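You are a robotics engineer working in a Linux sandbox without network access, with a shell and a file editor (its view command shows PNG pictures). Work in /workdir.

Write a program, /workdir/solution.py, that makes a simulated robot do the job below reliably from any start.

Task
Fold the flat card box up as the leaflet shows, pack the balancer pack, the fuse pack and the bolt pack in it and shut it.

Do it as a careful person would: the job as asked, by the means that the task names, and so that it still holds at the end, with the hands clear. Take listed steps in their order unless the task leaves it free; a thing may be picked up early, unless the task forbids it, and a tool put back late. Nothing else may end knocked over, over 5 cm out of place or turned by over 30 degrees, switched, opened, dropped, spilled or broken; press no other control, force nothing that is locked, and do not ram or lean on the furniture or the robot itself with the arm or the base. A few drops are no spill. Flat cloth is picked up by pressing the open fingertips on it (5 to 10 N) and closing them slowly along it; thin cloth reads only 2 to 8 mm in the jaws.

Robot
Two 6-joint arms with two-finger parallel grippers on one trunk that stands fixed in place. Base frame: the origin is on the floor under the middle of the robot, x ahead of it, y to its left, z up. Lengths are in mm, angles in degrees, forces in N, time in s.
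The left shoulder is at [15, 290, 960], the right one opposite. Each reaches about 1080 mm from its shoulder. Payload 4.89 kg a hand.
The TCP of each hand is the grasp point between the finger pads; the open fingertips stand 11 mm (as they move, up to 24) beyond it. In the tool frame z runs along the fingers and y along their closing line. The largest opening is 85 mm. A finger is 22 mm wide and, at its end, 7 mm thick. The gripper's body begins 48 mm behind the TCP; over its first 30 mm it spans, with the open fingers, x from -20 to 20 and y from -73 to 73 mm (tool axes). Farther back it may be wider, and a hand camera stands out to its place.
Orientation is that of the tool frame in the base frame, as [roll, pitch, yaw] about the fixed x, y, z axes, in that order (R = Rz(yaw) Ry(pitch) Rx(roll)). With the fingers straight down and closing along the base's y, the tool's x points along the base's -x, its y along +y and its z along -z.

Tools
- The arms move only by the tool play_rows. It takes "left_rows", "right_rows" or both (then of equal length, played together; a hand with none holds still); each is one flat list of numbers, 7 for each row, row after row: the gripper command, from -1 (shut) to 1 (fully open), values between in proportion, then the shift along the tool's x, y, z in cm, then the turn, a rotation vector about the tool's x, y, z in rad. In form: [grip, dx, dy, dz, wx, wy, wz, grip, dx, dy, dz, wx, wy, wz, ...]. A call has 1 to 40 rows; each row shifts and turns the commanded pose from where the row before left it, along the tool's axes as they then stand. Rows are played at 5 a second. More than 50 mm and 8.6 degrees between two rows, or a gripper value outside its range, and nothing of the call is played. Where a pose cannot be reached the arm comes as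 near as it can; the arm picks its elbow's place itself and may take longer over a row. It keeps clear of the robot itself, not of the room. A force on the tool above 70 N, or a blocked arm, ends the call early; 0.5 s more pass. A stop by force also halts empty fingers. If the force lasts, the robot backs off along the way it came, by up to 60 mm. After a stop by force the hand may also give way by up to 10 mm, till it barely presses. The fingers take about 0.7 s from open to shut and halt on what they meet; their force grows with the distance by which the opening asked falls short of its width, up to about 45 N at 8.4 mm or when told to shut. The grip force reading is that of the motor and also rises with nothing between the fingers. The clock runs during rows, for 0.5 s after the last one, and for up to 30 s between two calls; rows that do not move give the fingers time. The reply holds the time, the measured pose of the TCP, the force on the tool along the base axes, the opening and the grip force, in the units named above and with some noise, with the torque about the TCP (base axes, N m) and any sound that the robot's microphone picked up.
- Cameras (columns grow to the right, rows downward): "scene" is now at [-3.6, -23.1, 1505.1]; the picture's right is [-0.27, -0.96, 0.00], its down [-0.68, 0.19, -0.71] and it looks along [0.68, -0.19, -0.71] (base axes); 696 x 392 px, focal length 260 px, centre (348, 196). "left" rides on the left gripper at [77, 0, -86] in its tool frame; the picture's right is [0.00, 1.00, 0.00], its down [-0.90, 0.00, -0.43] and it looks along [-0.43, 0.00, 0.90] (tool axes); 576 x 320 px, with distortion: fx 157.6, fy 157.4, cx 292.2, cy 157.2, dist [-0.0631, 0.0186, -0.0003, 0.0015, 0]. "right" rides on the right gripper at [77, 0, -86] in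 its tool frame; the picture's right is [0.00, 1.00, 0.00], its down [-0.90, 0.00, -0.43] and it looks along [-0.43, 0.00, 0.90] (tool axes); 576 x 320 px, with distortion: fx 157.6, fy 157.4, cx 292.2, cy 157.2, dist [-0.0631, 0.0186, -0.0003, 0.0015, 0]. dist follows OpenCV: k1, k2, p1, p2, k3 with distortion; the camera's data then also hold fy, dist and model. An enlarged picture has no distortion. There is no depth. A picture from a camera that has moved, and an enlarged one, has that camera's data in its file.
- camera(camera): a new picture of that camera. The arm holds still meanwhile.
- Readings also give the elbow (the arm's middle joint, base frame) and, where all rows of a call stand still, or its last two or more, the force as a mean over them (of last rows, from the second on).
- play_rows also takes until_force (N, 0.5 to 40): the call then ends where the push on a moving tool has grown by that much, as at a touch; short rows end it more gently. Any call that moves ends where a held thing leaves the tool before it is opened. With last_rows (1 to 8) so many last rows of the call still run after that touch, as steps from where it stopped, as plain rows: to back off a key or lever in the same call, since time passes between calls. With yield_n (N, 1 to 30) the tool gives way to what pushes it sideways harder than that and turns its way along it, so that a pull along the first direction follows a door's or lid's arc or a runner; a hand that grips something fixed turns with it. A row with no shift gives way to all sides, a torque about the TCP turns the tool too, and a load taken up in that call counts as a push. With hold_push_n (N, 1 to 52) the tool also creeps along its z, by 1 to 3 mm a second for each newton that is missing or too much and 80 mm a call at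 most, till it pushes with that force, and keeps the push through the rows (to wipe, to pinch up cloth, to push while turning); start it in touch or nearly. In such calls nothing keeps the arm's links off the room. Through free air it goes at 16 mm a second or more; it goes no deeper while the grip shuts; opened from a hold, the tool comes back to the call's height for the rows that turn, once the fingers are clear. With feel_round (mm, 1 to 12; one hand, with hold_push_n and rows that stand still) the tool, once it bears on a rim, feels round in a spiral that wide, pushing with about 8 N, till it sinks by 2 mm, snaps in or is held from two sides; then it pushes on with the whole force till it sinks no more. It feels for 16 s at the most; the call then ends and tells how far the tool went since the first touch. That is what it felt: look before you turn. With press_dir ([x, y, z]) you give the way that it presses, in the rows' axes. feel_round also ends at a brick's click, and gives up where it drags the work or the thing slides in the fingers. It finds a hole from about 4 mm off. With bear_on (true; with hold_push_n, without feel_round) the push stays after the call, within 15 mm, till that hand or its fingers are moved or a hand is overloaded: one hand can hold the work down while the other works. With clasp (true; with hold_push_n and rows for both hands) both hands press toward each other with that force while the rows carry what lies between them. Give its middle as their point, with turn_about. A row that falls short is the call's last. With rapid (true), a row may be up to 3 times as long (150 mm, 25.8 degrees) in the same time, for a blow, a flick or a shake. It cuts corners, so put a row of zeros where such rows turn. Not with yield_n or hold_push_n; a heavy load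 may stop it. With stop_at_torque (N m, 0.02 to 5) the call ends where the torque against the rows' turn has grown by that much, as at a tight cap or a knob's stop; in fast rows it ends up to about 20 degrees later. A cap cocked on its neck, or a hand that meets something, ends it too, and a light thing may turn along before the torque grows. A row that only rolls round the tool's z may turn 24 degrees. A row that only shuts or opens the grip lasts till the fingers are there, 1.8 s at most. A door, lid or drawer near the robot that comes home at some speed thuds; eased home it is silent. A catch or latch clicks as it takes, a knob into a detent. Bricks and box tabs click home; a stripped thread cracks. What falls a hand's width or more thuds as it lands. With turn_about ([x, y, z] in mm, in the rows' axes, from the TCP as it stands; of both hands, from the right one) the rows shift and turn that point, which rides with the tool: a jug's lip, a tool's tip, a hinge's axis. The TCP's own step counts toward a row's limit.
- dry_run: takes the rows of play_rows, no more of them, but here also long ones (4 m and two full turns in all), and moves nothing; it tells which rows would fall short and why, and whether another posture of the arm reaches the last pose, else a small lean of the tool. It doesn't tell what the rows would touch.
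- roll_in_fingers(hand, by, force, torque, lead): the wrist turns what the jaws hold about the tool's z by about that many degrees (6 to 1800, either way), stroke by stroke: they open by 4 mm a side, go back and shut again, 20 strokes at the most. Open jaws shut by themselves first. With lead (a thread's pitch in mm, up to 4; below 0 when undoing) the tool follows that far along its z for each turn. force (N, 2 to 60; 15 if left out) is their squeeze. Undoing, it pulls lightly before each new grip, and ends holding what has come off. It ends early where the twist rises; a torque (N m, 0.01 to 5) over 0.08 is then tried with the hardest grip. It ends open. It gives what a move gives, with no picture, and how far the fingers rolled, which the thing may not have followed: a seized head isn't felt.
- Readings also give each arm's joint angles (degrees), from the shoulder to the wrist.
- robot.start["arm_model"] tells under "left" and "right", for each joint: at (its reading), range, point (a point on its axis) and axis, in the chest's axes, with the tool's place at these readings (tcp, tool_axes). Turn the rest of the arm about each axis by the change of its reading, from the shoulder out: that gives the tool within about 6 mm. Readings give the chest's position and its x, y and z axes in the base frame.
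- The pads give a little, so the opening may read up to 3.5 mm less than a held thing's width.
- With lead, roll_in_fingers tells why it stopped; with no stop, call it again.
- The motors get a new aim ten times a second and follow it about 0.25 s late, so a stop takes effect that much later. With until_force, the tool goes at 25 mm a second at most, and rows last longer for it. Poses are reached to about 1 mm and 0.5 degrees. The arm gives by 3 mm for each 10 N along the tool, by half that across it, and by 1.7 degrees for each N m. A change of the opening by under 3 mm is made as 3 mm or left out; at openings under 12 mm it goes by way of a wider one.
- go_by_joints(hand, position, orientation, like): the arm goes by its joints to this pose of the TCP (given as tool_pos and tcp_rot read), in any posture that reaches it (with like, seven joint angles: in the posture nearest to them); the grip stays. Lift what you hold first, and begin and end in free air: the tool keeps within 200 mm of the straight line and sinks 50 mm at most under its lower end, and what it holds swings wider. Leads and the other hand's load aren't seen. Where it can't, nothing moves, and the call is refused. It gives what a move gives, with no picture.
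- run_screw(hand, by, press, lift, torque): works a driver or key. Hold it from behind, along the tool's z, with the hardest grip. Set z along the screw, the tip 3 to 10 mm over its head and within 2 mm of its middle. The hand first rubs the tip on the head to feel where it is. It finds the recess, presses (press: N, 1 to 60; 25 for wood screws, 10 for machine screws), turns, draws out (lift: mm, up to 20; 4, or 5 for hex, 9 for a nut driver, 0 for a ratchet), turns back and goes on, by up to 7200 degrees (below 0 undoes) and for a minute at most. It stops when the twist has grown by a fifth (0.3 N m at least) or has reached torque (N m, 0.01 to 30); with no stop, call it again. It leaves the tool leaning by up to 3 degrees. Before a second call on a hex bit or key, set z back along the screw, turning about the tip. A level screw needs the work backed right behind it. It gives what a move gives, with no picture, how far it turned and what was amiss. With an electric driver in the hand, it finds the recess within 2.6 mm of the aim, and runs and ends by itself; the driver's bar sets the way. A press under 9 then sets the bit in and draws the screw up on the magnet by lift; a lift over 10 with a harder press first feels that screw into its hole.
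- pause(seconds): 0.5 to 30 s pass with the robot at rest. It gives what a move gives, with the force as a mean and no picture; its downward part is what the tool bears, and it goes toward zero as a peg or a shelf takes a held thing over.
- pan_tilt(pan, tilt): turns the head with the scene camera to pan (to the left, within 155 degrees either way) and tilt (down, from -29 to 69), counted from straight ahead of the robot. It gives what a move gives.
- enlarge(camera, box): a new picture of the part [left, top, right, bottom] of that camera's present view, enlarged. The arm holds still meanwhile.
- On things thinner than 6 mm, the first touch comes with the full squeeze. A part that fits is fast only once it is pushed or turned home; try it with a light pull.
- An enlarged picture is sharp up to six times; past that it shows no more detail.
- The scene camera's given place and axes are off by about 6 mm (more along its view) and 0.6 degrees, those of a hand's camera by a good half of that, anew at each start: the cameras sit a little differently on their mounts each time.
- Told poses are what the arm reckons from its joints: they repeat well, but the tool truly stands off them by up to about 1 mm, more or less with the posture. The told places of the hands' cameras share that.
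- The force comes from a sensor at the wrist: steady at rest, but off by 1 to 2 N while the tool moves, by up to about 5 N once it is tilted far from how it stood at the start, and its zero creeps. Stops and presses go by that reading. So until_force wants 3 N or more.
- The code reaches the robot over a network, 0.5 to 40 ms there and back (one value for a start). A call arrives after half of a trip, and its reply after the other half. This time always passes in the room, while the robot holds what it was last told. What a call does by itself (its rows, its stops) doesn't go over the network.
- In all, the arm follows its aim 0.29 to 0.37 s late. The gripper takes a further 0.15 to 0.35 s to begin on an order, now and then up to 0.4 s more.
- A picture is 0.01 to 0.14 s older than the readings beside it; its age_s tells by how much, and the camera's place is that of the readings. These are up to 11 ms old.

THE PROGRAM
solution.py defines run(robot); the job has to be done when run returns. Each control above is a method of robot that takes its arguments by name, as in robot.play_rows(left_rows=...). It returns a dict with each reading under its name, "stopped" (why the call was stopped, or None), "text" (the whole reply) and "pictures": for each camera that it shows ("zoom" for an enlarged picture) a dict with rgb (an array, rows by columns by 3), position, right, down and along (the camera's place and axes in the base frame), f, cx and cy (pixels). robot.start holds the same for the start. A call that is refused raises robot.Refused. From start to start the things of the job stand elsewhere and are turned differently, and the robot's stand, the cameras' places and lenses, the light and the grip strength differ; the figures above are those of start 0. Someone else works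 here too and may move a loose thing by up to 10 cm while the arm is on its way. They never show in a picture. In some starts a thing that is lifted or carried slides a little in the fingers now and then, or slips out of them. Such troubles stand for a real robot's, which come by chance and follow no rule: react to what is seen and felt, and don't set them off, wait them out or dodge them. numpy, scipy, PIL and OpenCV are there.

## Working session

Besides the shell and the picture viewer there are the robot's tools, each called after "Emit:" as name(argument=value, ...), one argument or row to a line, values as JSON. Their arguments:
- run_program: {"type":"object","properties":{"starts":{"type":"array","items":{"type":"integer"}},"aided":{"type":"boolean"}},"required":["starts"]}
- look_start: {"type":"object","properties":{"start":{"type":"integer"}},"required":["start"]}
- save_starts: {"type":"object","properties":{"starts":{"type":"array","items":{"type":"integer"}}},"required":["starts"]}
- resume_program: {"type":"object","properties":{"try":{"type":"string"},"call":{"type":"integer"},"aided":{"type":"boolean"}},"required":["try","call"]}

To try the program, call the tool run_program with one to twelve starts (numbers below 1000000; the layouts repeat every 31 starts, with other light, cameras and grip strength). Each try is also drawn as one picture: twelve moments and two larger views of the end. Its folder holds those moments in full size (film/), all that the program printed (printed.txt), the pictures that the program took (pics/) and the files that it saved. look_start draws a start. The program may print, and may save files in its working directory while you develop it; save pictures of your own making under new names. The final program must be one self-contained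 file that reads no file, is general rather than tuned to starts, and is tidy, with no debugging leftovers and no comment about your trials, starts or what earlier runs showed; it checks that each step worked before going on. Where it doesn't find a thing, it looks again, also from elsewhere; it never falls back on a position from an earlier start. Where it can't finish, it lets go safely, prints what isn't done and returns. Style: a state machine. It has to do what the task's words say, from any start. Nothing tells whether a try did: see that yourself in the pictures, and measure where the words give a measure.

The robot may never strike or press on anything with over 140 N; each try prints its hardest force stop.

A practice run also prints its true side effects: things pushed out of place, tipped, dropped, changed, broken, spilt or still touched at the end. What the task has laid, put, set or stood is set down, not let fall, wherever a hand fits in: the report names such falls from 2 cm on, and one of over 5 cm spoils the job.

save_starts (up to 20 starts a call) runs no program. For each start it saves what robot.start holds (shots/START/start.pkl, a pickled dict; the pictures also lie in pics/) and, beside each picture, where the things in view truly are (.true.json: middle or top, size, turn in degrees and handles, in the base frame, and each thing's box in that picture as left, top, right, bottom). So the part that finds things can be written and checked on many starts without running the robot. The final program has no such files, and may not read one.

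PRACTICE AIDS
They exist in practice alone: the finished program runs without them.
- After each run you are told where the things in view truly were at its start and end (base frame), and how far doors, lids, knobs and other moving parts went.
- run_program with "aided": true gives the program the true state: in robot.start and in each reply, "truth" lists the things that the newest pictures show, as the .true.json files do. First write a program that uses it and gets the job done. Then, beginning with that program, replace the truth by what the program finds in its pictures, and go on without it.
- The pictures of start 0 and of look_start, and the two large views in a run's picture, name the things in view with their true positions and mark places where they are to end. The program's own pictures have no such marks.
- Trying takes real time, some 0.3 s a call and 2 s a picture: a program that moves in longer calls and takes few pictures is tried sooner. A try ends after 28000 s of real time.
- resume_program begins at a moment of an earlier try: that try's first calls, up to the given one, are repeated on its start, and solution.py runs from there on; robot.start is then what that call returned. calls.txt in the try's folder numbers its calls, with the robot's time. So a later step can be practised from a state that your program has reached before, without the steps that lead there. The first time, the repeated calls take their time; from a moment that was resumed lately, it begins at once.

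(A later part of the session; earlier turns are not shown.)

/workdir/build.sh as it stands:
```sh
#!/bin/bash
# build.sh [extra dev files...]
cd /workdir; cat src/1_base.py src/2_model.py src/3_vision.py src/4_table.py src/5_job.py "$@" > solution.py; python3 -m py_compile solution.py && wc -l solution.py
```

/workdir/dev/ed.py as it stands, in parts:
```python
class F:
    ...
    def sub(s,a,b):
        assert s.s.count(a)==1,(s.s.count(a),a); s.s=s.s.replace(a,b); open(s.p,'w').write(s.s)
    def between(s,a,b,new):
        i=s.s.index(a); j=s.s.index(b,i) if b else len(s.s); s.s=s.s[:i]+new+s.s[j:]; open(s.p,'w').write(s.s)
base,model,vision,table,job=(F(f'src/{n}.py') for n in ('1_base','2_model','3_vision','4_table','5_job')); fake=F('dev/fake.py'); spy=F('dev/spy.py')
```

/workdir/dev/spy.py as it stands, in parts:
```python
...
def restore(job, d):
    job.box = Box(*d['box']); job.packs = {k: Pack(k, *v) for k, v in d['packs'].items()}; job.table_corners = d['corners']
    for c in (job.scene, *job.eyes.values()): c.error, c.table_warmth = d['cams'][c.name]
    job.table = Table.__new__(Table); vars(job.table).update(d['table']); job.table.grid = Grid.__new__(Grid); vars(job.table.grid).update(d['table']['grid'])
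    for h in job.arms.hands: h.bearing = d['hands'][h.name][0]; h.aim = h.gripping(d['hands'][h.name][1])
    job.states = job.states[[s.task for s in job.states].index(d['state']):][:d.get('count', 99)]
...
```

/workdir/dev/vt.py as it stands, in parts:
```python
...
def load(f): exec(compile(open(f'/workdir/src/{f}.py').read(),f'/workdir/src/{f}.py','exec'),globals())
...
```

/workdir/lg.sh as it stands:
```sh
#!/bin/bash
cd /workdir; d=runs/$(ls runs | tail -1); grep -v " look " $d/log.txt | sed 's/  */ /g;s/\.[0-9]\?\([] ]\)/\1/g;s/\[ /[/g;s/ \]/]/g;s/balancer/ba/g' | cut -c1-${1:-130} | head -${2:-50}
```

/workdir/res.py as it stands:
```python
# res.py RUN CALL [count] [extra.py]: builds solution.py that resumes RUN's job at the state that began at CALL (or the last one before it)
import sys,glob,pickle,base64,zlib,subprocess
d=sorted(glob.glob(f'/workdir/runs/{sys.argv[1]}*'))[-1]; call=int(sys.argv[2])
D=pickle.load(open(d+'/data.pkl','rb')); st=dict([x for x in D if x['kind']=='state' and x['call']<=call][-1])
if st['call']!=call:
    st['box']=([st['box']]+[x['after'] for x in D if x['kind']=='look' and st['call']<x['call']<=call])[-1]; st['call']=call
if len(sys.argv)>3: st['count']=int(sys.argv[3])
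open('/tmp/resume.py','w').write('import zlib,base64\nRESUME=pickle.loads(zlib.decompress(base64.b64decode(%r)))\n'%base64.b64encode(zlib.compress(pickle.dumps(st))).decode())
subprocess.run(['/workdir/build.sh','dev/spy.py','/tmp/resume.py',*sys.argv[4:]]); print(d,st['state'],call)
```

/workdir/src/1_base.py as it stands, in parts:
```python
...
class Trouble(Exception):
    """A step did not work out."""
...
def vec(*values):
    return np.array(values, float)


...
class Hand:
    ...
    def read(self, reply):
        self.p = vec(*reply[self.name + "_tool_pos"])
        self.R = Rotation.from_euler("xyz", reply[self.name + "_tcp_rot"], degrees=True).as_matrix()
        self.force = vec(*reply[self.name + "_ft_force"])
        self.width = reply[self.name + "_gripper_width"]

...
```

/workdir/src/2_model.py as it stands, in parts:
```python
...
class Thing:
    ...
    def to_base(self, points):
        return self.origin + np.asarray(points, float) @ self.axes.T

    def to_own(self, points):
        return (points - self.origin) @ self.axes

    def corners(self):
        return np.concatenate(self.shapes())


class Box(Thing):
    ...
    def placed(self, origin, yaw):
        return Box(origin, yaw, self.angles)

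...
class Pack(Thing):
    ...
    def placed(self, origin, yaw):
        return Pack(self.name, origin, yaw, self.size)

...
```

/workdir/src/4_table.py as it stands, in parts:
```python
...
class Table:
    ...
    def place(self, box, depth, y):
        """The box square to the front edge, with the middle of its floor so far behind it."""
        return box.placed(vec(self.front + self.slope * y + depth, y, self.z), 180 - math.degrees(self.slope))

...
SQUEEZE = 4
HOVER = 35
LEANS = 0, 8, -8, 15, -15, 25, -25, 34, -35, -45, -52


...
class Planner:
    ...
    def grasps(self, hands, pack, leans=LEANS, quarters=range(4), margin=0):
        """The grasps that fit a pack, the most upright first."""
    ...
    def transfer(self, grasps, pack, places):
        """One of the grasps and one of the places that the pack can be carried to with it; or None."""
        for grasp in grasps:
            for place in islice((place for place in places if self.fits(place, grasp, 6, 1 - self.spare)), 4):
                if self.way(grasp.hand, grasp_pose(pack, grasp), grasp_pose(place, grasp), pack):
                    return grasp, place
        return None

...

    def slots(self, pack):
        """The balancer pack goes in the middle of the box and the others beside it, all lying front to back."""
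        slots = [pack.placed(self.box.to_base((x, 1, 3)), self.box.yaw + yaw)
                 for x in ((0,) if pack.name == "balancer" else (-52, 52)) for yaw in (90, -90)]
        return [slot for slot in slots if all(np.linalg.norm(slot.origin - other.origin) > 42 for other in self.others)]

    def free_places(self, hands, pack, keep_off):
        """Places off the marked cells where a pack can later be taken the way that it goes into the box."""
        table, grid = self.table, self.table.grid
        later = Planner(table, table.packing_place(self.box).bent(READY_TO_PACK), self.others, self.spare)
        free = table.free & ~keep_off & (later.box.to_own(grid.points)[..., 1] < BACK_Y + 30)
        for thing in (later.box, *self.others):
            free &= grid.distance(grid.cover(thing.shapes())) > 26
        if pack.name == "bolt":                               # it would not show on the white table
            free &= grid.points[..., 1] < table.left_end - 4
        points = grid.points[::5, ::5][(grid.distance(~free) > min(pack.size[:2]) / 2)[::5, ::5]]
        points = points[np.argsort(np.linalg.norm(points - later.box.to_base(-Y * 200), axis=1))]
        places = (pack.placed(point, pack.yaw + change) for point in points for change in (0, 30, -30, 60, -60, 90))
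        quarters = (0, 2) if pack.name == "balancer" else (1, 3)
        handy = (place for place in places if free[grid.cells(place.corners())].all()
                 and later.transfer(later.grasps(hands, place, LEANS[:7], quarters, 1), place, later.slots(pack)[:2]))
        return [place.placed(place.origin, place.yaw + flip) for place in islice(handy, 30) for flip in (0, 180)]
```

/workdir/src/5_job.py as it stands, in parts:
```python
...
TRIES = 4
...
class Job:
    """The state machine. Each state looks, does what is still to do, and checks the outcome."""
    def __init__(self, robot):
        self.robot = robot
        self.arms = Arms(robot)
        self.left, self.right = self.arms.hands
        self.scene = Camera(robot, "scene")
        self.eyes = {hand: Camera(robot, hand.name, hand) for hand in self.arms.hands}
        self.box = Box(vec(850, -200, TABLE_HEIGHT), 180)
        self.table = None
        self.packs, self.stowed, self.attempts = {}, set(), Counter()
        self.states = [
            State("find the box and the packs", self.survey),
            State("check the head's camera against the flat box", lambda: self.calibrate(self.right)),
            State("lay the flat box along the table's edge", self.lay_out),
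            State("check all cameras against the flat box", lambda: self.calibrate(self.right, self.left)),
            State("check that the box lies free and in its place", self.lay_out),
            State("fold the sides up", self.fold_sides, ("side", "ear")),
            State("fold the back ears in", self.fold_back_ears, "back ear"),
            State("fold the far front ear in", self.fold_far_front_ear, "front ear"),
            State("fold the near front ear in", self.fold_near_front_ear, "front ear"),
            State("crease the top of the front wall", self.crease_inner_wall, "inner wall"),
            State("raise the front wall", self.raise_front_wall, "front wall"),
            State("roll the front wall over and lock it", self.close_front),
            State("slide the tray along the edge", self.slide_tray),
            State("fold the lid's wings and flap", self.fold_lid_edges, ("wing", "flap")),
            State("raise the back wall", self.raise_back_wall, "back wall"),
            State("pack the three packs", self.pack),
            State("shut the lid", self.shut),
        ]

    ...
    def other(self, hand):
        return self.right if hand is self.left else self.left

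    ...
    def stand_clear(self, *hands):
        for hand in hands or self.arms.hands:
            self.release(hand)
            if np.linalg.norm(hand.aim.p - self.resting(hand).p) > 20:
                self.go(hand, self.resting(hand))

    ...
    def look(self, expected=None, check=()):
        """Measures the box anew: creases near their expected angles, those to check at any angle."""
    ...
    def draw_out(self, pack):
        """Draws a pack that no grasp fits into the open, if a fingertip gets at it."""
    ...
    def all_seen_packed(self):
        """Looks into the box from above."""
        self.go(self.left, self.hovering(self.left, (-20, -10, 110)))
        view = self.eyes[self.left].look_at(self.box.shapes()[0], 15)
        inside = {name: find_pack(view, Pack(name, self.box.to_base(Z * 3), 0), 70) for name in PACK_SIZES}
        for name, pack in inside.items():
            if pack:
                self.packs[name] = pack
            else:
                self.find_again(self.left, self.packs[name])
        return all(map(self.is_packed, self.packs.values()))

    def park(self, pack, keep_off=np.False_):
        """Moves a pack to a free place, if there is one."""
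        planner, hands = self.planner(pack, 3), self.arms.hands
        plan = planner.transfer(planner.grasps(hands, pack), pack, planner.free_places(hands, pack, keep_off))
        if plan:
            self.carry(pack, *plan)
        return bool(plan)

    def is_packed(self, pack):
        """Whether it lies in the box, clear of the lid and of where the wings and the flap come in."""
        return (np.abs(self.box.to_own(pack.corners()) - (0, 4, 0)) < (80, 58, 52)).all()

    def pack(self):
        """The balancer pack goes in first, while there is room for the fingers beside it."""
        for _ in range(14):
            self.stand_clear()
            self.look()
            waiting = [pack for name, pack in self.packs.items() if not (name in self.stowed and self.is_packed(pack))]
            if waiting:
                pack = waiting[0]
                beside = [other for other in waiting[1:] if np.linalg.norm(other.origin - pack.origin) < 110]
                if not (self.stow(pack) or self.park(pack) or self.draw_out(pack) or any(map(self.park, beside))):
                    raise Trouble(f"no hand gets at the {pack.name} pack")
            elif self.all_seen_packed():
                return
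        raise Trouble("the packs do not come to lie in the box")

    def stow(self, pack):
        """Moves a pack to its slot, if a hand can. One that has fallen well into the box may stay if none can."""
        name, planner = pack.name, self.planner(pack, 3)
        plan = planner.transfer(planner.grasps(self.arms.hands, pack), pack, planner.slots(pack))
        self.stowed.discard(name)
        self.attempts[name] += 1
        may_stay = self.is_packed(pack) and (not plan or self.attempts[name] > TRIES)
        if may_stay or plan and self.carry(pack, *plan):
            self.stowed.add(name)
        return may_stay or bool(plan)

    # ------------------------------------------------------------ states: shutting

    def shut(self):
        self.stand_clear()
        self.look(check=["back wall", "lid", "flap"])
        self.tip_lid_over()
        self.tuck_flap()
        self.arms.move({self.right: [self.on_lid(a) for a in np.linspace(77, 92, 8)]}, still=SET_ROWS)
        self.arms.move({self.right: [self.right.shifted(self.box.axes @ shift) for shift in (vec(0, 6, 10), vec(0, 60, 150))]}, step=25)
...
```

```bash
cd /workdir && cat dev/drop.py && sed -n 95,147p src/2_model.py
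```

```text
_set_down=Job.set_down
def set_down(self,grasp,way,place):
    hand=grasp.hand
    if place.name in DROPS and np.linalg.norm(place.origin-self.box.origin)<70:
        self.arms.move({hand:way},step=25)
        self.arms.move({hand:[hand.shifted(self.box.to_base((*DROPS.pop(place.name),3))-place.origin)]},step=25,still=1)
        g=hand.aim.grip; hand.loaded=False
        self.arms.move({hand:[hand.gripping(g+12)]},still=4); self.arms.move({hand:[hand.gripping(g)]},still=2)
        self.robot.say('STAGED DROP',place.name); raise Slipped
    return _set_down(self,grasp,way,place)
Job.set_down=set_down
_leave=Job.leave
def leave(self,hand,pack):
    try: _leave(self,hand,pack)
    finally:
        t=self.robot.T.get(pack.name+' pack')
        if t: self.robot.say('   true',self.box.to_own(vec(*t['centre'])).round(),'tilt',t.get('tilt'))
Job.leave=leave
        frames = {"floor": (self.axes, self.origin)}
        for name, panel in PANELS.items():
            if panel.parent:
                R, shift = frames[panel.parent]
                fold = turn(panel.axis, self.angles[name])
                frames[name] = R @ fold, shift + R @ (panel.hinge - fold @ panel.hinge)
        return frames

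    def shapes(self):
        return [PANELS[name].outline @ R.T + shift for name, (R, shift) in self.frames().items()]

    def clearance(self, points):
        """About how near the nearest of these points comes to the card."""
        gaps = []
        for name, (R, shift) in self.frames().items() if len(points) else ():
            flat = (points - shift) @ R
            gaps.append(np.maximum(PANELS[name].beyond(flat), np.abs(flat[:, 2] - HALF_CARD) - HALF_CARD).min())
        return min(gaps, default=math.inf)

    def pose(self, point, R, tool_point, grip=0):
        """The pose that puts a point of the tool on a point of the box; R is in the box's axes."""
        return Pose(self.to_base(point - R @ tool_point), self.axes @ R, grip)

    def touching(self, name, out, along, R, gap=0, grip=0, finger=0):
        """The pose at which the fingers (or one of them) lie against a panel's outer face."""
        panel, (fold, shift) = PANELS[name], self.frames()[name]
        axes, hinge, R = fold @ np.c_[panel.out, panel.along, -Z], fold @ panel.hinge + shift, self.axes @ R
        points = finger_points(grip)
        points = points[points[:, 1] * finger >= 0]
        p = hinge + axes @ vec(out, along, 0) - R @ vec(0, finger * grip / 2, tip_reach(grip))
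        local = (p + points @ R.T - hinge) @ axes
        half_width = ((panel.outline - panel.hinge) @ panel.along).max() + HALF_CARD
        facing = (local[:, 0] < panel.length) & (np.abs(local[:, 1]) < half_width)
        return Pose(p + axes[:, 2] * (HALF_CARD + gap - local[facing, 2].min()), R, grip)


PACK_SIZES = {"balancer": (72, 46, 18), "fuse": (56, 34, 17), "bolt": (60, 36, 17)}
PACK_COLOURS = {"balancer": ["blue"], "fuse": ["yellow"], "bolt": ["white", "cream", "buff"]}


class Pack(Thing):
    """A pack, with its size along its own x, y and z as it lies."""

    def __init__(self, name, origin, yaw, size=None):
        super().__init__(origin, yaw)
        self.name, self.size = name, size or PACK_SIZES[name]

    def placed(self, origin, yaw):
        return Pack(self.name, origin, yaw, self.size)

    def shapes(self):
        cube = np.array([(x, y, z) for x in (-0.5, 0, 0.5) for y in (-0.5, 0, 0.5) for z in (0, 1)])
        return [self.to_base(cube * self.size)]
```

```bash
cd /workdir && cat dev/ed.py && cat dev/mc.py && sed -n 60,94p src/2_model.py && grep -n "def find_pack" -B2 -A32 src/3_vision.py
```

```text
class F:
    def __init__(s,p): s.p='/workdir/'+p; s.s=open(s.p).read()
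    def sub(s,a,b):
        assert s.s.count(a)==1,(s.s.count(a),a); s.s=s.s.replace(a,b); open(s.p,'w').write(s.s)
    def between(s,a,b,new):
        i=s.s.index(a); j=s.s.index(b,i) if b else len(s.s); s.s=s.s[:i]+new+s.s[j:]; open(s.p,'w').write(s.s)
base,model,vision,table,job=(F(f'src/{n}.py') for n in ('1_base','2_model','3_vision','4_table','5_job')); fake=F('dev/fake.py'); spy=F('dev/spy.py')
# mc.py N RUN...: plays the planner through with ideal carries; the pack of one random carry is displaced on the approach
exec(open('/workdir/dev/vt.py').read()); load('4_table'); load('5_job'); exec(open('/workdir/dev/spy.py').read())
cv2.setNumThreads(1)
class R: start=pickle.load(open('/workdir/shots/0/start.pkl','rb'))
rng=np.random.default_rng(int(time.time()))
for run in sys.argv[2:]:
    D=pickle.load(open(f'/workdir/runs/{run}/data.pkl','rb')); d=[x for x in D if x['kind']=='state' and x['state'].startswith('lay the')][0]
    out=[]; drags=0; base=None; most=0; t0=time.time()
    for n in range(int(sys.argv[1])+1):
        job=Job(R); restore(job,d); T=job.table; g=T.grid; log=[]; when=(n-1)%len(base) if n else -1; info=['']
        def displace(p):
            shapes=job.box.shapes() if job.box.angles['back wall']<20 else [job.box.shapes()[0],job.box.shapes()[4]]
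            gap=g.distance(g.cover(shapes+[o.shapes()[0] for o in job.packs.values() if o is not p])|(T.heights>0))
            for _ in range(200):
                q=p.placed(p.origin+turn(Z,rng.uniform(0,360))@X*rng.uniform(60,100),p.yaw+rng.uniform(-12,12)); c=q.corners()
                if gap[g.cells(c)].min()<12 or c[:,1].max()>T.left_end+(200 if p.origin[1]>T.left_end-30 else 0) or (c[:,0]-T.front-T.slope*c[:,1]).min()<5: continue
                job.packs[p.name]=q; info[0]=f"{p.name[:2]}@{when} {q.origin[:2].round()} d{min(np.linalg.norm((q.origin-h.shoulder)[:2]) for h in job.arms.hands):.0f} g{gap[g.cells(c)].min():.0f}"; return
        def carry(pack,grasp,place):
            log.append(f'{pack.name[:2]}:{grasp.hand.name[0]}{grasp.lean}')
            if len(log)-1==when: displace(pack); return False
            job.packs[pack.name]=place; return True
        def drag(pack):
            global drags; hands=job.arms.hands
            s=not any(job.planner(pack,3).grasps(hands,pack,LEANS[:9])) and job.planner(pack).stroke(hands,pack)
            if s:
                log.append(pack.name[:2]+':drag')
                if len(log)-1==when: displace(pack); return True
                drags+=1; job.packs[pack.name]=pack.placed(pack.origin+s.shift,pack.yaw)
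            return bool(s)
        def slide(goal,spots): job.box=job.box.placed(goal.origin,goal.yaw)
        job.carry=carry; job.draw_out=drag; job.slide=slide; job.stand_clear=job.look=job.look_over_table=lambda *a,**k:0; job.all_seen_packed=lambda:True
        try:
            job.lay_out(); job.lay_out(); job.box=job.box.bent({**READY_TO_PACK,'back wall':0,'lid':0,'flap':0,'near wing':0,'far wing':0}); job.slide_tray()
            job.box=T.packing_place(job.box).bent(READY_TO_PACK); early=len(log); job.pack()
        except Trouble as e: out.append(f"{info[0]} {str(e)[-22:]}")
        most=max(most,len(log))
        if not n: base=log; head=' '.join(log[:early]+['|']+log[early:])
    print(run[4:],f'E{T.front:.0f}',head,f'| most {most} drags {drags} {time.time()-t0:.0f}s','; '.join(out),flush=True)
class Thing:
    """Something that rests on the table: the middle of its foot and its turn."""

    def __init__(self, origin, yaw):
        self.origin, self.yaw = np.array(origin, float), yaw

    @property
    def axes(self):
        return turn(Z, self.yaw)

    def to_base(self, points):
        return self.origin + np.asarray(points, float) @ self.axes.T

    def to_own(self, points):
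        return (points - self.origin) @ self.axes

    def corners(self):
        return np.concatenate(self.shapes())


class Box(Thing):
    """The box with the angle of each crease: 0 is flat and 90 is folded."""

    def __init__(self, origin, yaw, angles=None):
        super().__init__(origin, yaw)
        self.angles = dict(angles or dict.fromkeys(PANELS, 0.0))

    def placed(self, origin, yaw):
        return Box(origin, yaw, self.angles)

    def bent(self, angles):
        return Box(self.origin, self.yaw, {**self.angles, **angles})

    def frames(self):
        """For each panel, the turn and shift that take the flat blank's points to the base frame."""
178-
179-
180:def find_pack(view, guess, reach):
181-    """Finds a pack in a picture from close by, even one that has fallen onto another or off it; else None."""
182-    score, pack = match_rim(view, Pack(guess.name, guess.origin, 0), reach)
183-    if score > (0.84 if np.linalg.norm(pack.origin - guess.origin) < 6 else 0.91):
184-        return pack
185-    for rise in (19, -19):
186-        score, pack = match_rim(view, Pack(guess.name, guess.origin + Z * rise, 0), reach)
187-        if score > 0.91 and shows_colour(view, pack) and pack.origin[2] > TABLE_HEIGHT - 10:
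188-            return pack
189-    return match_colour(view, guess, reach).or_better(0.6, None).thing
190-
191-
192-# ---------------------------------------------------------------- fitting the box's edges
193-
194-NAMES = list(PANELS)
195-
196-
197-def sample_outlines():
198-    """Points along all outlines: place, outward direction, panel, and crease (0 on a cut edge)."""
199-    samples = []
200-    for index, panel in enumerate(PANELS.values()):
201-        following = np.roll(panel.outline, -1, axis=0)
202-        winding = np.sign(np.cross(panel.outline, following)[:, 2].sum())
203-        for a, b in zip(panel.outline, following):
204-            count = int(np.linalg.norm(b - a) / 5)
205-            for point in np.linspace(a, b, 2 * count + 1)[1::2]:
206-                creases = [number for number, other in enumerate(PANELS.values())
207-                           if other.parent and abs((point - other.hinge) @ other.out) < 0.5
208-                           and np.linalg.norm(point - other.hinge) < np.linalg.norm(other.outline[0] - other.hinge)]
209-                samples.append((point, winding * np.cross(unit(b - a), Z), index, max(creases, default=0)))
210-    return [np.array(column) for column in zip(*samples)]
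211-
212-
```

```bash
cd /workdir && cat > /tmp/e.py <<'EOF'
exec(open('/workdir/dev/ed.py').read())
model.sub('''    def pose(self, point, R, tool_point, grip=0):''','''    def holds(self, pack):
        """Whether a pack lies in the box, clear of the lid and of where the wings and the flap come in."""
        return (np.abs(self.to_own(pack.corners()) - (0, 4, 0)) < (80, 58, 52)).all()

    def pose(self, point, R, tool_point, grip=0):''')
model.sub('''        return [self.to_base(cube * self.size)]''','''        return [self.to_base(cube * self.size)]

    def touches(self, other):
        return any((np.abs(a.to_own(b.corners())) < vec(*a.size) / 2 + 3)[:, :2].all(1).any()
                   for a, b in ((self, other), (other, self)))''')
table.between('''    def slots(self, pack):''','''    def free_places''','''    def slots(self, pack, anywhere=False):
        """Free places in the box. The packs' own lie front to back, the balancer pack's in the middle."""
        spots = product((0,) if pack.name == "balancer" else (-52, 52), [1], (90, -90))
        if anywhere:
            spots = product(sorted(range(-57, 58, 12), key=abs, reverse=True), (1, -12, 14, -26, 28), (90, -90, 0, 180))
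        slots = [pack.placed(self.box.to_base((x, y, 3)), self.box.yaw + yaw) for x, y, yaw in spots]
        return [slot for slot in slots if self.box.holds(slot, 3) and not any(map(slot.touches, self.others))]

''')
model.sub('def holds(self, pack):','def holds(self, pack, margin=0):')
model.sub('- (0, 4, 0)) < (80, 58, 52)).all()','- (0, 4, 0)) + margin < (80, 58, 52)).all()')
table.sub('sorted(range(-57, 58, 12), key=abs, reverse=True)','(-57, 57, -45, 45, -30, 30, -15, 15, 0)')
job.between('''    def is_packed(self, pack):''','''    def pack(self):''','')
job.sub('all(map(self.is_packed, self.packs.values()))','all(map(self.box.holds, self.packs.values()))')
job.sub('name in self.stowed and self.is_packed(pack)','name in self.stowed and self.box.holds(pack)')
job.sub('may_stay = self.is_packed(pack)','may_stay = self.box.holds(pack)')
job.sub('''                if not (self.stow(pack) or self.park(pack) or self.draw_out(pack) or any(map(self.park, beside))):''',
'''                if not (self.stow(pack) or self.park(pack) or self.draw_out(pack) or self.stow(pack, anywhere=True)
                        or any(map(self.park, beside))):''')
job.sub('def stow(self, pack):','def stow(self, pack, anywhere=False):')
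job.sub('planner.slots(pack))','planner.slots(pack, anywhere))')
EOF
python3 /tmp/e.py; grep -n is_packed src/*.py dev/*.py
cat > dev/mc2.py <<'EOF'
# mc2.py N RUN...: one pack is dropped at a random place in the box
exec(open('/workdir/dev/vt.py').read()); load('4_table'); load('5_job'); exec(open('/workdir/dev/spy.py').read())
cv2.setNumThreads(1)
class R: start=pickle.load(open('/workdir/shots/0/start.pkl','rb'))
rng=np.random.default_rng(int(time.time()))
for run in sys.argv[2:]:
    D=pickle.load(open(f'/workdir/runs/{run}/data.pkl','rb')); d=[x for x in D if x['kind']=='state' and x['state'].startswith('pack the')][0]
    for n in range(int(sys.argv[1])):
        t0=time.time()
        job=Job(R); restore(job,d); log=[]; drops={rng.choice(['balancer','fuse']):(rng.uniform(-45,45),rng.uniform(-20,25),3)}; info=str({k:np.round(v[:2]) for k,v in drops.items()})
        def carry(pack,grasp,place):
            log.append(f'{pack.name[:2]}:{grasp.hand.name[0]}{grasp.lean}>{job.box.to_own(place.origin)[:2].round()}')
            if pack.name in drops and job.box.holds(place):
                q=place.placed(job.box.to_base(drops.pop(pack.name)),place.yaw+rng.uniform(-25,25))
                if any(q.touches(o) for o in job.packs.values() if o is not pack): q.origin[2]+=18
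                job.packs[pack.name]=q; log[-1]+='DROP'; return False
            job.packs[pack.name]=place; return True
        job.carry=carry; job.draw_out=lambda p:False; job.stand_clear=job.look=job.look_over_table=lambda *a,**k:0; job.all_seen_packed=lambda:True
        try: job.pack(); res='ok'
        except Trouble as e: res='FAIL '+str(e)
        print(run[4:],info,res,' '.join(log),f'{time.time()-t0:.0f}s',flush=True)
EOF
ls runs | tail -32 | tr '\n' ' '; nproc
```

```text
056_start13 056_start19 056_start8 057_start0 058_start0 059_start34 059_start37 059_start42 059_start45 059_start46 059_start47 059_start48 059_start49 060_start31 060_start32 060_start33 060_start35 060_start36 060_start38 060_start39 060_start40 060_start41 060_start45 061_start32 061_start40 061_start44 061_start50 062_start40 063_start32 064_start32 065_start32 066_start32 2
```

```bash
cd /workdir && export OMP_NUM_THREADS=1; (timeout 560 python3 dev/mc2.py 4 060_start31 060_start33 060_start35 > /tmp/a.txt 2>&1 & timeout 560 python3 dev/mc2.py 4 060_start36 060_start38 061_start32 > /tmp/b.txt 2>&1; wait); cat /tmp/a.txt /tmp/b.txt | sed 's/np.str_//; s/array//; s/  */ /g' | cut -c1-220
```

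```text
start31 {('fuse'): ([ 42., -14.])} ok ba:l8>[0. 1.] fu:r8>[-52. 1.]DROP fu:r-35>[52. 1.] bo:l0>[-52. 1.] 1s
start31 {('balancer'): ([19., 21.])} ok ba:l8>[0. 1.]DROP ba:l0>[0. 1.] fu:r8>[-52. 1.] bo:l0>[52. 1.] 0s
start31 {('fuse'): ([16., 2.])} ok ba:l8>[0. 1.] fu:r8>[-52. 1.]DROP fu:l0>[-52. 1.] bo:l0>[52. 1.] 0s
start31 {('fuse'): ([36., 19.])} ok ba:l8>[0. 1.] fu:r8>[-52. 1.]DROP fu:r-35>[52. 1.] bo:l0>[-52. 1.] 1s
start33 {('balancer'): ([-12., -9.])} ok ba:l0>[-0. 1.]DROP ba:l0>[-0. 1.] fu:l0>[-52. 1.] bo:r8>[52. 1.] 0s
start33 {('balancer'): ([8., 3.])} ok ba:l0>[-0. 1.]DROP ba:l0>[-0. 1.] fu:l0>[-52. 1.] bo:r8>[52. 1.] 0s
start33 {('balancer'): ([ 22., -20.])} ok ba:l0>[-0. 1.]DROP ba:l0>[-0. 1.] fu:l0>[-52. 1.] bo:r8>[52. 1.] 0s
start33 {('balancer'): ([ 34., -20.])} FAIL no hand gets at the balancer pack ba:l0>[-0. 1.]DROP 2s
start35 {('balancer'): ([ 44., -18.])} FAIL no hand gets at the balancer pack ba:r25>[-0. 1.]DROP 2s
start35 {('balancer'): ([-10., 10.])} ok ba:r25>[-0. 1.]DROP ba:l0>[-0. 1.] fu:l0>[52. 1.] bo:r0>[-52. 1.] 0s
start35 {('fuse'): ([-18., 8.])} ok ba:r25>[-0. 1.] fu:l0>[52. 1.]DROP fu:l0>[52. 1.] bo:r0>[-52. 1.] 0s
start35 {('balancer'): ([-32., 15.])} ok ba:r25>[-0. 1.]DROP ba:r-25>[-0. 1.] fu:l0>[52. 1.] bo:r0>[-52. 1.] 0s
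start36 {('fuse'): ([ 42., -14.])} ok ba:r0>[-0. 1.] fu:l0>[52. 1.]DROP bo:l15>[-52. 1.] 1s
start36 {('balancer'): ([19., 21.])} ok ba:r0>[-0. 1.]DROP ba:r0>[-0. 1.] fu:l0>[52. 1.] bo:l15>[-52. 1.] 0s
start36 {('fuse'): ([16., 2.])} ok ba:r0>[-0. 1.] fu:l0>[52. 1.]DROP fu:r0>[-52. 1.] bo:l0>[52. 1.] 0s
start36 {('fuse'): ([36., 19.])} ok ba:r0>[-0. 1.] fu:l0>[52. 1.]DROP fu:r-45>[52. 1.] bo:l15>[-52. 1.] 1s
start38 {('balancer'): ([-12., -9.])} ok ba:l0>[0. 1.]DROP ba:l0>[0. 1.] fu:l0>[-52. 1.] bo:l0>[52. 1.] 0s
start38 {('balancer'): ([8., 3.])} ok ba:l0>[0. 1.]DROP ba:l0>[0. 1.] fu:l0>[-52. 1.] bo:l0>[52. 1.] 0s
start38 {('balancer'): ([ 22., -20.])} ok ba:l0>[0. 1.]DROP ba:l0>[0. 1.] fu:l0>[-52. 1.] bo:l0>[52. 1.] 0s
start38 {('balancer'): ([ 34., -20.])} FAIL no hand gets at the balancer pack ba:l0>[0. 1.]DROP 2s
start32 {('balancer'): ([ 44., -18.])} FAIL no hand gets at the balancer pack ba:l34>[-0. 1.]DROP 3s
start32 {('balancer'): ([-10., 10.])} ok ba:l34>[-0. 1.]DROP ba:r0>[-0. 1.] fu:l0>[52. 1.] bo:r0>[-52. 1.] 0s
start32 {('fuse'): ([-18., 8.])} ok ba:l34>[-0. 1.] fu:l0>[52. 1.]DROP fu:r0>[-52. 1.] bo:l0>[52. 1.] 0s
start32 {('balancer'): ([-32., 15.])} ok ba:l34>[-0. 1.]DROP ba:r-25>[-0. 1.] fu:l0>[52. 1.] bo:r0>[-52. 1.] 1s
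```

```bash
cd /workdir && cat > /tmp/e.py <<'EOF'
exec(open('/workdir/dev/ed.py').read())
model.between('''    def holds(self''','''    def pose(self, point''','''    def holds(self, pack, gap=0):
        """Whether a pack lies in the box, under the rim and at least that far from the walls."""
        return (np.abs(self.to_own(pack.corners()) - (0, 4, 0)) < (92 - gap, 70 - gap, 52)).all()

''')
table.sub('self.box.holds(slot, 3)','self.box.holds(slot, TUCK_ROOM + 3)')
table.sub('HOVER = 35\n','HOVER = 35\nTUCK_ROOM = 12               # what the wings and the flap need along the walls\n')
job.sub('self.packs, self.stowed, self.attempts = {}, set(), Counter()','self.packs, self.stowed, self.stuck, self.attempts = {}, set(), set(), Counter()')
job.sub('all(map(self.box.holds, self.packs.values()))','all(map(self.is_packed, self.packs.values()))')
job.between('''    def pack(self):''','''    # ------------------------------------------------------------ states: shutting''','''    def is_packed(self, pack):
        return (pack.name in self.stowed and self.box.holds(pack, TUCK_ROOM)
                or pack.name in self.stuck and self.box.holds(pack))

    def pack(self):
        """The balancer pack goes in first, while there is room for the fingers beside it."""
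        for _ in range(14):
            self.stand_clear()
            self.look()
            waiting = [pack for pack in self.packs.values() if not self.is_packed(pack)]
            if waiting:
                pack = waiting[0]
                beside = [other for other in waiting[1:] if np.linalg.norm(other.origin - pack.origin) < 110]
                if not (self.stow(pack) or self.park(pack) or self.draw_out(pack) or self.stow(pack, anywhere=True)
                        or any(map(self.park, beside))):
                    raise Trouble(f"no hand gets at the {pack.name} pack")
            elif self.all_seen_packed():
                return
        raise Trouble("the packs do not come to lie in the box")

    def stow(self, pack, anywhere=False):
        """Moves a pack to its slot, if a hand can. One that has fallen into the box may stay there if none can."""
        name, planner = pack.name, self.planner(pack, 3)
        plan = planner.transfer(planner.grasps(self.arms.hands, pack), pack, planner.slots(pack, anywhere))
        self.stowed.discard(name)
        self.attempts[name] += 1
        if self.box.holds(pack) and (not plan or self.attempts[name] > TRIES):
            self.stuck.add(name)
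            return True
        if plan and self.carry(pack, *plan):
            self.stowed.add(name)
        return bool(plan)

''')
EOF
python3 /tmp/e.py; grep -n "stowed" dev/*.py | head
export OMP_NUM_THREADS=1; (timeout 560 python3 dev/mc2.py 12 060_start31 060_start33 060_start35 > /tmp/a.txt 2>&1 & sleep 2; timeout 560 python3 dev/mc2.py 12 060_start36 060_start38 061_start32 > /tmp/b.txt 2>&1; wait); cat /tmp/a.txt /tmp/b.txt | grep -c " ok "; cat /tmp/a.txt /tmp/b.txt | grep -v " [01]s$" | sed 's/np.str_//; s/array//; s/  */ /g' | cut -c1-220
```

```text
67
start33 {('balancer'): ([-38., -16.])} FAIL no hand gets at the bolt pack ba:l0>[-0. 1.]DROP fu:l0>[52. 1.] 34s
start35 {('balancer'): ([41., 20.])} FAIL no hand gets at the bolt pack ba:r25>[-0. 1.]DROP fu:r0>[-52. 1.] 28s
start36 {('balancer'): ([-37., -8.])} FAIL no hand gets at the bolt pack ba:r0>[-0. 1.]DROP fu:l0>[52. 1.] 30s
start36 {('balancer'): ([-44., -14.])} FAIL no hand gets at the bolt pack ba:r0>[-0. 1.]DROP fu:l0>[52. 1.] 29s
start32 {('balancer'): ([45., 22.])} FAIL no hand gets at the bolt pack ba:l34>[-0. 1.]DROP fu:r0>[-52. 1.] 25s
```

```bash
cd /workdir && cat > /tmp/e.py <<'EOF'
exec(open('/workdir/dev/ed.py').read())
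table.sub('''            spots = product((-57, 57, -45, 45, -30, 30, -15, 15, 0), (1, -12, 14, -26, 28), (90, -90, 0, 180))''',
'''            spots = product(range(-56, 57, 4), (1, -18, 26), (90, -90, 0, 180))''')
table.sub('''        quarters = (0, 2) if pack.name == "balancer" else (1, 3)
''','''        quarters = (0, 2) if pack.name == "balancer" else (1, 3)
        slots = later.slots(pack)[:2] or later.slots(pack, anywhere=True)[:6]
''')
table.sub('place, later.slots(pack)[:2]))','place, slots))')
EOF
python3 /tmp/e.py
sed -i 's/rng.uniform(-45,45)/rng.uniform(30,48)*rng.choice([-1,1])/' dev/mc2.py
export OMP_NUM_THREADS=1; (timeout 500 python3 dev/mc2.py 6 060_start31 060_start33 060_start35 > /tmp/a.txt 2>&1 & sleep 2; timeout 500 python3 dev/mc2.py 6 060_start36 060_start38 061_start32 > /tmp/b.txt 2>&1; wait); cat /tmp/a.txt /tmp/b.txt | grep -c " ok "; cat /tmp/a.txt /tmp/b.txt | grep -v " [01]s$" | sed 's/np.str_//; s/array//; s/  */ /g' | cut -c1-220
```

```text
26
start31 {('balancer'): ([-46., -1.])} FAIL the packs do not come to lie in the box ba:l8>[0. 1.]DROP fu:r8>[52. 1.] bo:l0>[ 1. -195.] bo:l0>[ 1. -195.] bo:l0>[ 1. -195.] bo:l0>[ 1. -195.] bo:l0>[ 1. -195.] bo:l0>[ 1. -19
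start31 {('balancer'): ([45., 2.])} FAIL the packs do not come to lie in the box ba:l8>[0. 1.]DROP fu:r8>[-52. 1.] bo:l0>[ 1. -195.] bo:l0>[ 1. -195.] bo:l0>[ 1. -195.] bo:l0>[ 1. -195.] bo:l0>[ 1. -195.] bo:l0>[ 1. -195
start33 {('balancer'): ([-36., 13.])} FAIL the packs do not come to lie in the box ba:l0>[-0. 1.]DROP fu:l0>[52. 1.] bo:r0>[ 5. -211.] bo:l0>[ 5. -211.] bo:l0>[ 5. -211.] bo:l0>[ 5. -211.] bo:l0>[ 5. -211.] bo:l0>[ 5. -2
start33 {('balancer'): ([-47., 7.])} FAIL the packs do not come to lie in the box ba:l0>[-0. 1.]DROP fu:l0>[52. 1.] bo:r0>[ 5. -211.] bo:l0>[ 5. -211.] bo:l0>[ 5. -211.] bo:l0>[ 5. -211.] bo:l0>[ 5. -211.] bo:l0>[ 5. -21
start35 {('balancer'): ([-40., -0.])} FAIL the packs do not come to lie in the box ba:r25>[-0. 1.]DROP fu:l0>[52. 1.] bo:l0>[ 5. -195.] bo:l0>[ 5. -195.] bo:l0>[ 5. -195.] bo:l0>[ 5. -195.] bo:l0>[ 5. -195.] bo:l0>[ 5. -
start35 {('balancer'): ([-47., -2.])} FAIL the packs do not come to lie in the box ba:r25>[-0. 1.]DROP fu:l0>[52. 1.] bo:l0>[ 5. -195.] bo:l0>[ 5. -195.] bo:l0>[ 5. -195.] bo:l0>[ 5. -195.] bo:l0>[ 5. -195.] bo:l0>[ 5. -
start36 {('balancer'): ([-39., 23.])} FAIL the packs do not come to lie in the box ba:r0>[-0. 1.]DROP fu:l0>[52. 1.] bo:l0>[ 0. -195.] bo:l0>[ 0. -195.] bo:l0>[ 0. -195.] bo:l0>[ 0. -195.] bo:l0>[ 0. -195.] bo:l0>[ 0. -1
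start36 {('balancer'): ([-40., -15.])} FAIL the packs do not come to lie in the box ba:r0>[-0. 1.]DROP fu:l0>[52. 1.] bo:l0>[ 0. -195.] bo:l0>[ 0. -195.] bo:l0>[ 0. -195.] bo:l0>[ 0. -195.] bo:l0>[ 0. -195.] bo:l0>[ 0. -
start38 {('balancer'): ([-44., 1.])} FAIL the packs do not come to lie in the box ba:l0>[0. 1.]DROP fu:l0>[52. 1.] bo:l0>[ 2. -208.] bo:l0>[ 2. -208.] bo:l0>[ 2. -208.] bo:l0>[ 2. -208.] bo:l0>[ 2. -208.] bo:l0>[ 2. -208
start32 {('balancer'): ([ 42., -14.])} FAIL the packs do not come to lie in the box ba:l34>[-0. 1.]DROP fu:r0>[-52. 1.] bo:l0>[ 3. -185.] bo:l0>[ 3. -185.] bo:l0>[ 3. -185.] bo:l0>[ 3. -185.] bo:l0>[ 3. -185.] bo:l0>[ 3.
```

```bash
cd /workdir && cat > /tmp/e.py <<'EOF'
exec(open('/workdir/dev/ed.py').read())
table.between('''    def slots(self, pack''','''    def free_places''','''    def slots(self, pack, anywhere=False):
        """A pack's own places in the box (front to back, the balancer pack in the middle), or else any that are free."""
        own = product((0,) if pack.name == "balancer" else (-52, 52), [1], (90, -90))
        spots = product(range(-56, 57, 4), (1, -18, 26), (90, -90, 0, 180)) if anywhere else own
        slots = [pack.placed(self.box.to_base((x, y, 3)), self.box.yaw + yaw) for x, y, yaw in spots]
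        free = [slot for slot in slots if self.box.holds(slot, TUCK_ROOM + 3) and not any(map(slot.touches, self.others))]
        return free if free or anywhere else self.slots(pack, anywhere=True)

''')
table.sub('later.slots(pack)[:2] or later.slots(pack, anywhere=True)[:6]','later.slots(pack)[:2]')
table.sub('''        quarters = (0, 2) if pack.name == "balancer" else (1, 3)
        slots = later.slots(pack)[:2]
''','''        quarters, slots = (0, 2) if pack.name == "balancer" else (1, 3), later.slots(pack)[:2]
''')
EOF
python3 /tmp/e.py
export OMP_NUM_THREADS=1; (timeout 500 python3 dev/mc2.py 6 060_start31 060_start33 060_start35 > /tmp/a.txt 2>&1 & sleep 2; timeout 500 python3 dev/mc2.py 6 060_start36 060_start38 061_start32 > /tmp/b.txt 2>&1; wait); cat /tmp/a.txt /tmp/b.txt | grep -c " ok "; cat /tmp/a.txt /tmp/b.txt | grep -v " [01]s$" | sed 's/np.str_//; s/array//; s/  */ /g' | cut -c1-180
```

```text
34
start36 {('balancer'): ([-36., -10.])} FAIL no hand gets at the bolt pack ba:r0>[-0. 1.]DROP fu:l0>[52. 1.] 27s
start32 {('balancer'): ([-41., -7.])} FAIL no hand gets at the bolt pack ba:l34>[-0. 1.]DROP fu:l0>[52. 1.] 36s
```

```bash
cd /workdir; echo "DROPS={'balancer':(40,20),'fuse':(8,0)}" > /tmp/d.py; python3 res.py 061_start32 293 1 dev/drop.py /tmp/d.py
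```

```text
1901 solution.py
/workdir/runs/061_start32 pack the three packs 293
```

Emit:
resume_program(
  try="061_start32",
  call=293,
  aided=true,
)

```text
start 32: the program ran to its end; ended at 787 s after 80 calls; force stops 0; side effects: balancer pack was dropped, not set down; balancer pack was let fall 7 cm into its place; picture: runs/067_start32/film.png
truly, at the start (base frame, mm): flat card box middle [820.0, -302.0, 741.0], turned 153.0 degrees; balancer pack middle [1019.0, -111.0, 749.0], turned 92.0 degrees; flat card box inside top [819.0, -303.0, 743.0], turned 153.0 degrees; fuse pack middle [878.0, -76.0, 748.0], turned 11.0 degrees; bolt pack middle [815.0, -11.0, 748.0], turned -5.0 degrees; flat card box right lid wing middle [632.0, -433.0, 741.0], turned to 0.0 degrees (shut 90.0, open 0.0); flat card box lid middle [730.0, -479.0, 741.0], turned to -0.0 degrees (shut 90.0, open 0.0); flat card box right back ear middle [668.0, -337.0, 741.0], turned to 0.0 degrees (shut 90.0, open 0.0); flat card box lid flap middle [688.0, -561.0, 741.0], turned to 0.0 degrees (shut 90.0, open 0.0); flat card box back wall middle [774.0, -393.0, 741.0], turned to -0.0 degrees (shut 90.0, open 0.0); flat card box right side middle [713.0, -248.0, 741.0], turned to -0.0 degrees (shut 90.0, open 0.0); flat card box left lid wing middle [825.0, -531.0, 741.0], turned to 0.0 degrees (shut 90.0, open 0.0); flat card box left back ear middle [881.0, -445.0, 741.0], turned to 0.0 degrees (shut 90.0, open 0.0); folded red t-shirt middle [890.0, 203.0, 771.0], turned -89.0 degrees; flat card box right front ear middle [759.0, -159.0, 741.0], turned to -0.0 degrees (shut 90.0, open 0.0); flat card box left side middle [926.0, -356.0, 741.0],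 turned to -0.0 degrees (shut 90.0, open 0.0)
truly, at the end (base frame, mm): flat card box middle [766.0, -178.0, 741.0], turned 179.0 degrees; balancer pack middle [726.0, -197.0, 752.0], turned -92.0 degrees; flat card box inside top [766.0, -179.0, 743.0], turned 179.0 degrees; fuse pack middle [818.0, -180.0, 751.0], turned -91.0 degrees; bolt pack middle [780.0, -180.0, 751.0], turned -91.0 degrees; flat card box wall top middle [767.0, -106.0, 797.0], turned to 83.1 degrees (shut 90.0, open 0.0); flat card box inner wall middle [767.0, -110.0, 770.0], turned to 96.1 degrees (shut 90.0, open 0.0); flat card box front wall middle [767.0, -103.0, 769.0], turned to 89.5 degrees (shut 90.0, open 0.0); flat card box left side middle [858.0, -178.0, 769.0], turned to 88.9 degrees (shut 90.0, open 0.0); flat card box left back ear middle [828.0, -246.0, 770.0], turned to 95.6 degrees (shut 90.0, open 0.0); flat card box right front ear middle [704.0, -106.0, 770.0], turned to 89.6 degrees (shut 90.0, open 0.0); flat card box right side middle [674.0, -177.0, 769.0], turned to 88.9 degrees (shut 90.0, open 0.0); flat card box right back ear middle [703.0, -244.0, 770.0], turned to 96.2 degrees (shut 90.0, open 0.0); flat card box back wall middle [765.0, -273.0, 759.0], turned to 38.7 degrees (shut 90.0, open 0.0); flat card box left lid wing middle [851.0, -340.0, 837.0], turned to 92.1 degrees (shut 90.0, open 0.0); flat card box lid middle [764.0, -349.0, 819.0], turned to -0.5 degrees (shut 90.0, open 0.0)
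truly, parts that move: flat card box right lid wing turns from 90 (shut) to 0 (open) degrees: 0 at the start, 0 to 92.6 on the way, 92.6 at the end; flat card box lid turns from 90 (shut) to 0 (open) degrees: -0 at the start, -0.5 to -0 on the way, -0.5 at the end; flat card box right back ear turns from 90 (shut) to 0 (open) degrees: 0 at the start, 0 to 96.3 on the way, 96.2 at the end; flat card box lid flap turns from 90 (shut) to 0 (open) degrees: 0 at the start, 0 to 55 on the way, 55 at the end; flat card box back wall turns from 90 (shut) to 0 (open) degrees: -0 at the start, -0 to 38.7 on the way, 38.7 at the end; flat card box right side turns from 90 (shut) to 0 (open) degrees: -0 at the start, -0 to 88.9 on the way, 88.9 at the end; flat card box left lid wing turns from 90 (shut) to 0 (open) degrees: 0 at the start, 0 to 92.1 on the way, 92.1 at the end; flat card box left back ear turns from 90 (shut) to 0 (open) degrees: 0 at the start, 0 to 95.7 on the way, 95.6 at the end
The box is folded, packed and shut.
```

```bash
cd /workdir && ./lg.sh 170 60
```

```text
296 == pack the three packs t=0
301 carry ba [719 135 740] 92 err [-0 -0 0] 0 left (2, 34, 9) -> [766 -179 743] 269
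304 spot left ba [719 135 740] 92 err [-0 -0 0] 0 r0.99
311 STAGED DROP ba
313 spot left ba [726 -200 740] 88 err [0 -3 -2] 0 r0.98
313 true [40 19 12] tilt 0
317 carry fuse [738 35 740] 162 err [-0 -0 0] 0 right (1, 0, 24) -> [818 -179 743] 89
320 spot right fuse [738 35 740] 162 err [-0 -0 0] 0 r1.00
327 STAGED DROP fuse
329 spot right fuse [801 -175 740] 101 (56, 17, 34) err [-5 0 6] 9 r0.73 r0.65 r0.77 c0.72
329 true [-40 -3 11] tilt 180
332 carry fuse [801 -175 740] 101 (56, 17, 34) err [-5 0 6] 9 right (1, 0, 9) -> [818 -179 743] 89
335 spot right fuse [807 -176 740] 92 err [0 -0 -2] 0 r1.00
337 spot right fuse [807 -176 740] 92 err [0 -0 -2] 0 r0.99
337 true [-41 -3 11] tilt 180
340 carry fuse [807 -176 740] 92 err [0 -0 -2] 0 left (3, -45, 9) -> [818 -179 743] 89
343 spot left fuse [806 -176 740] 92 err [-0 -0 -2] 0 r1.00
352 spot left fuse [818 -179 743] 88 err [0 0 0] -1 r1.00
352 true [-52 1 11] tilt 180
355 carry bolt [840 16 740] 174 err [-0 -0 0] 0 right (1, 0, 24) -> [778 -179 743] 89
358 spot right bolt [840 16 740] 174 err [-0 -0 0] 0 r0.95
367 spot right bolt [779 -179 743] 88 err [-0 0 0] -1 r0.99
367 true [-14 2 11] tilt 0
373 inside True ['ba [725 -196 743] 88 err [-0 0 0] 0', 'fuse [817 -179 743] 88 err [-0 0 0] -1', 'bolt [779 -179 743] 90 err [-0 0 0] 1']
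373 == end t=787 cpu=5
```

```bash
cd /workdir; ./build.sh dev/spy.py
```

```text
1880 solution.py
```

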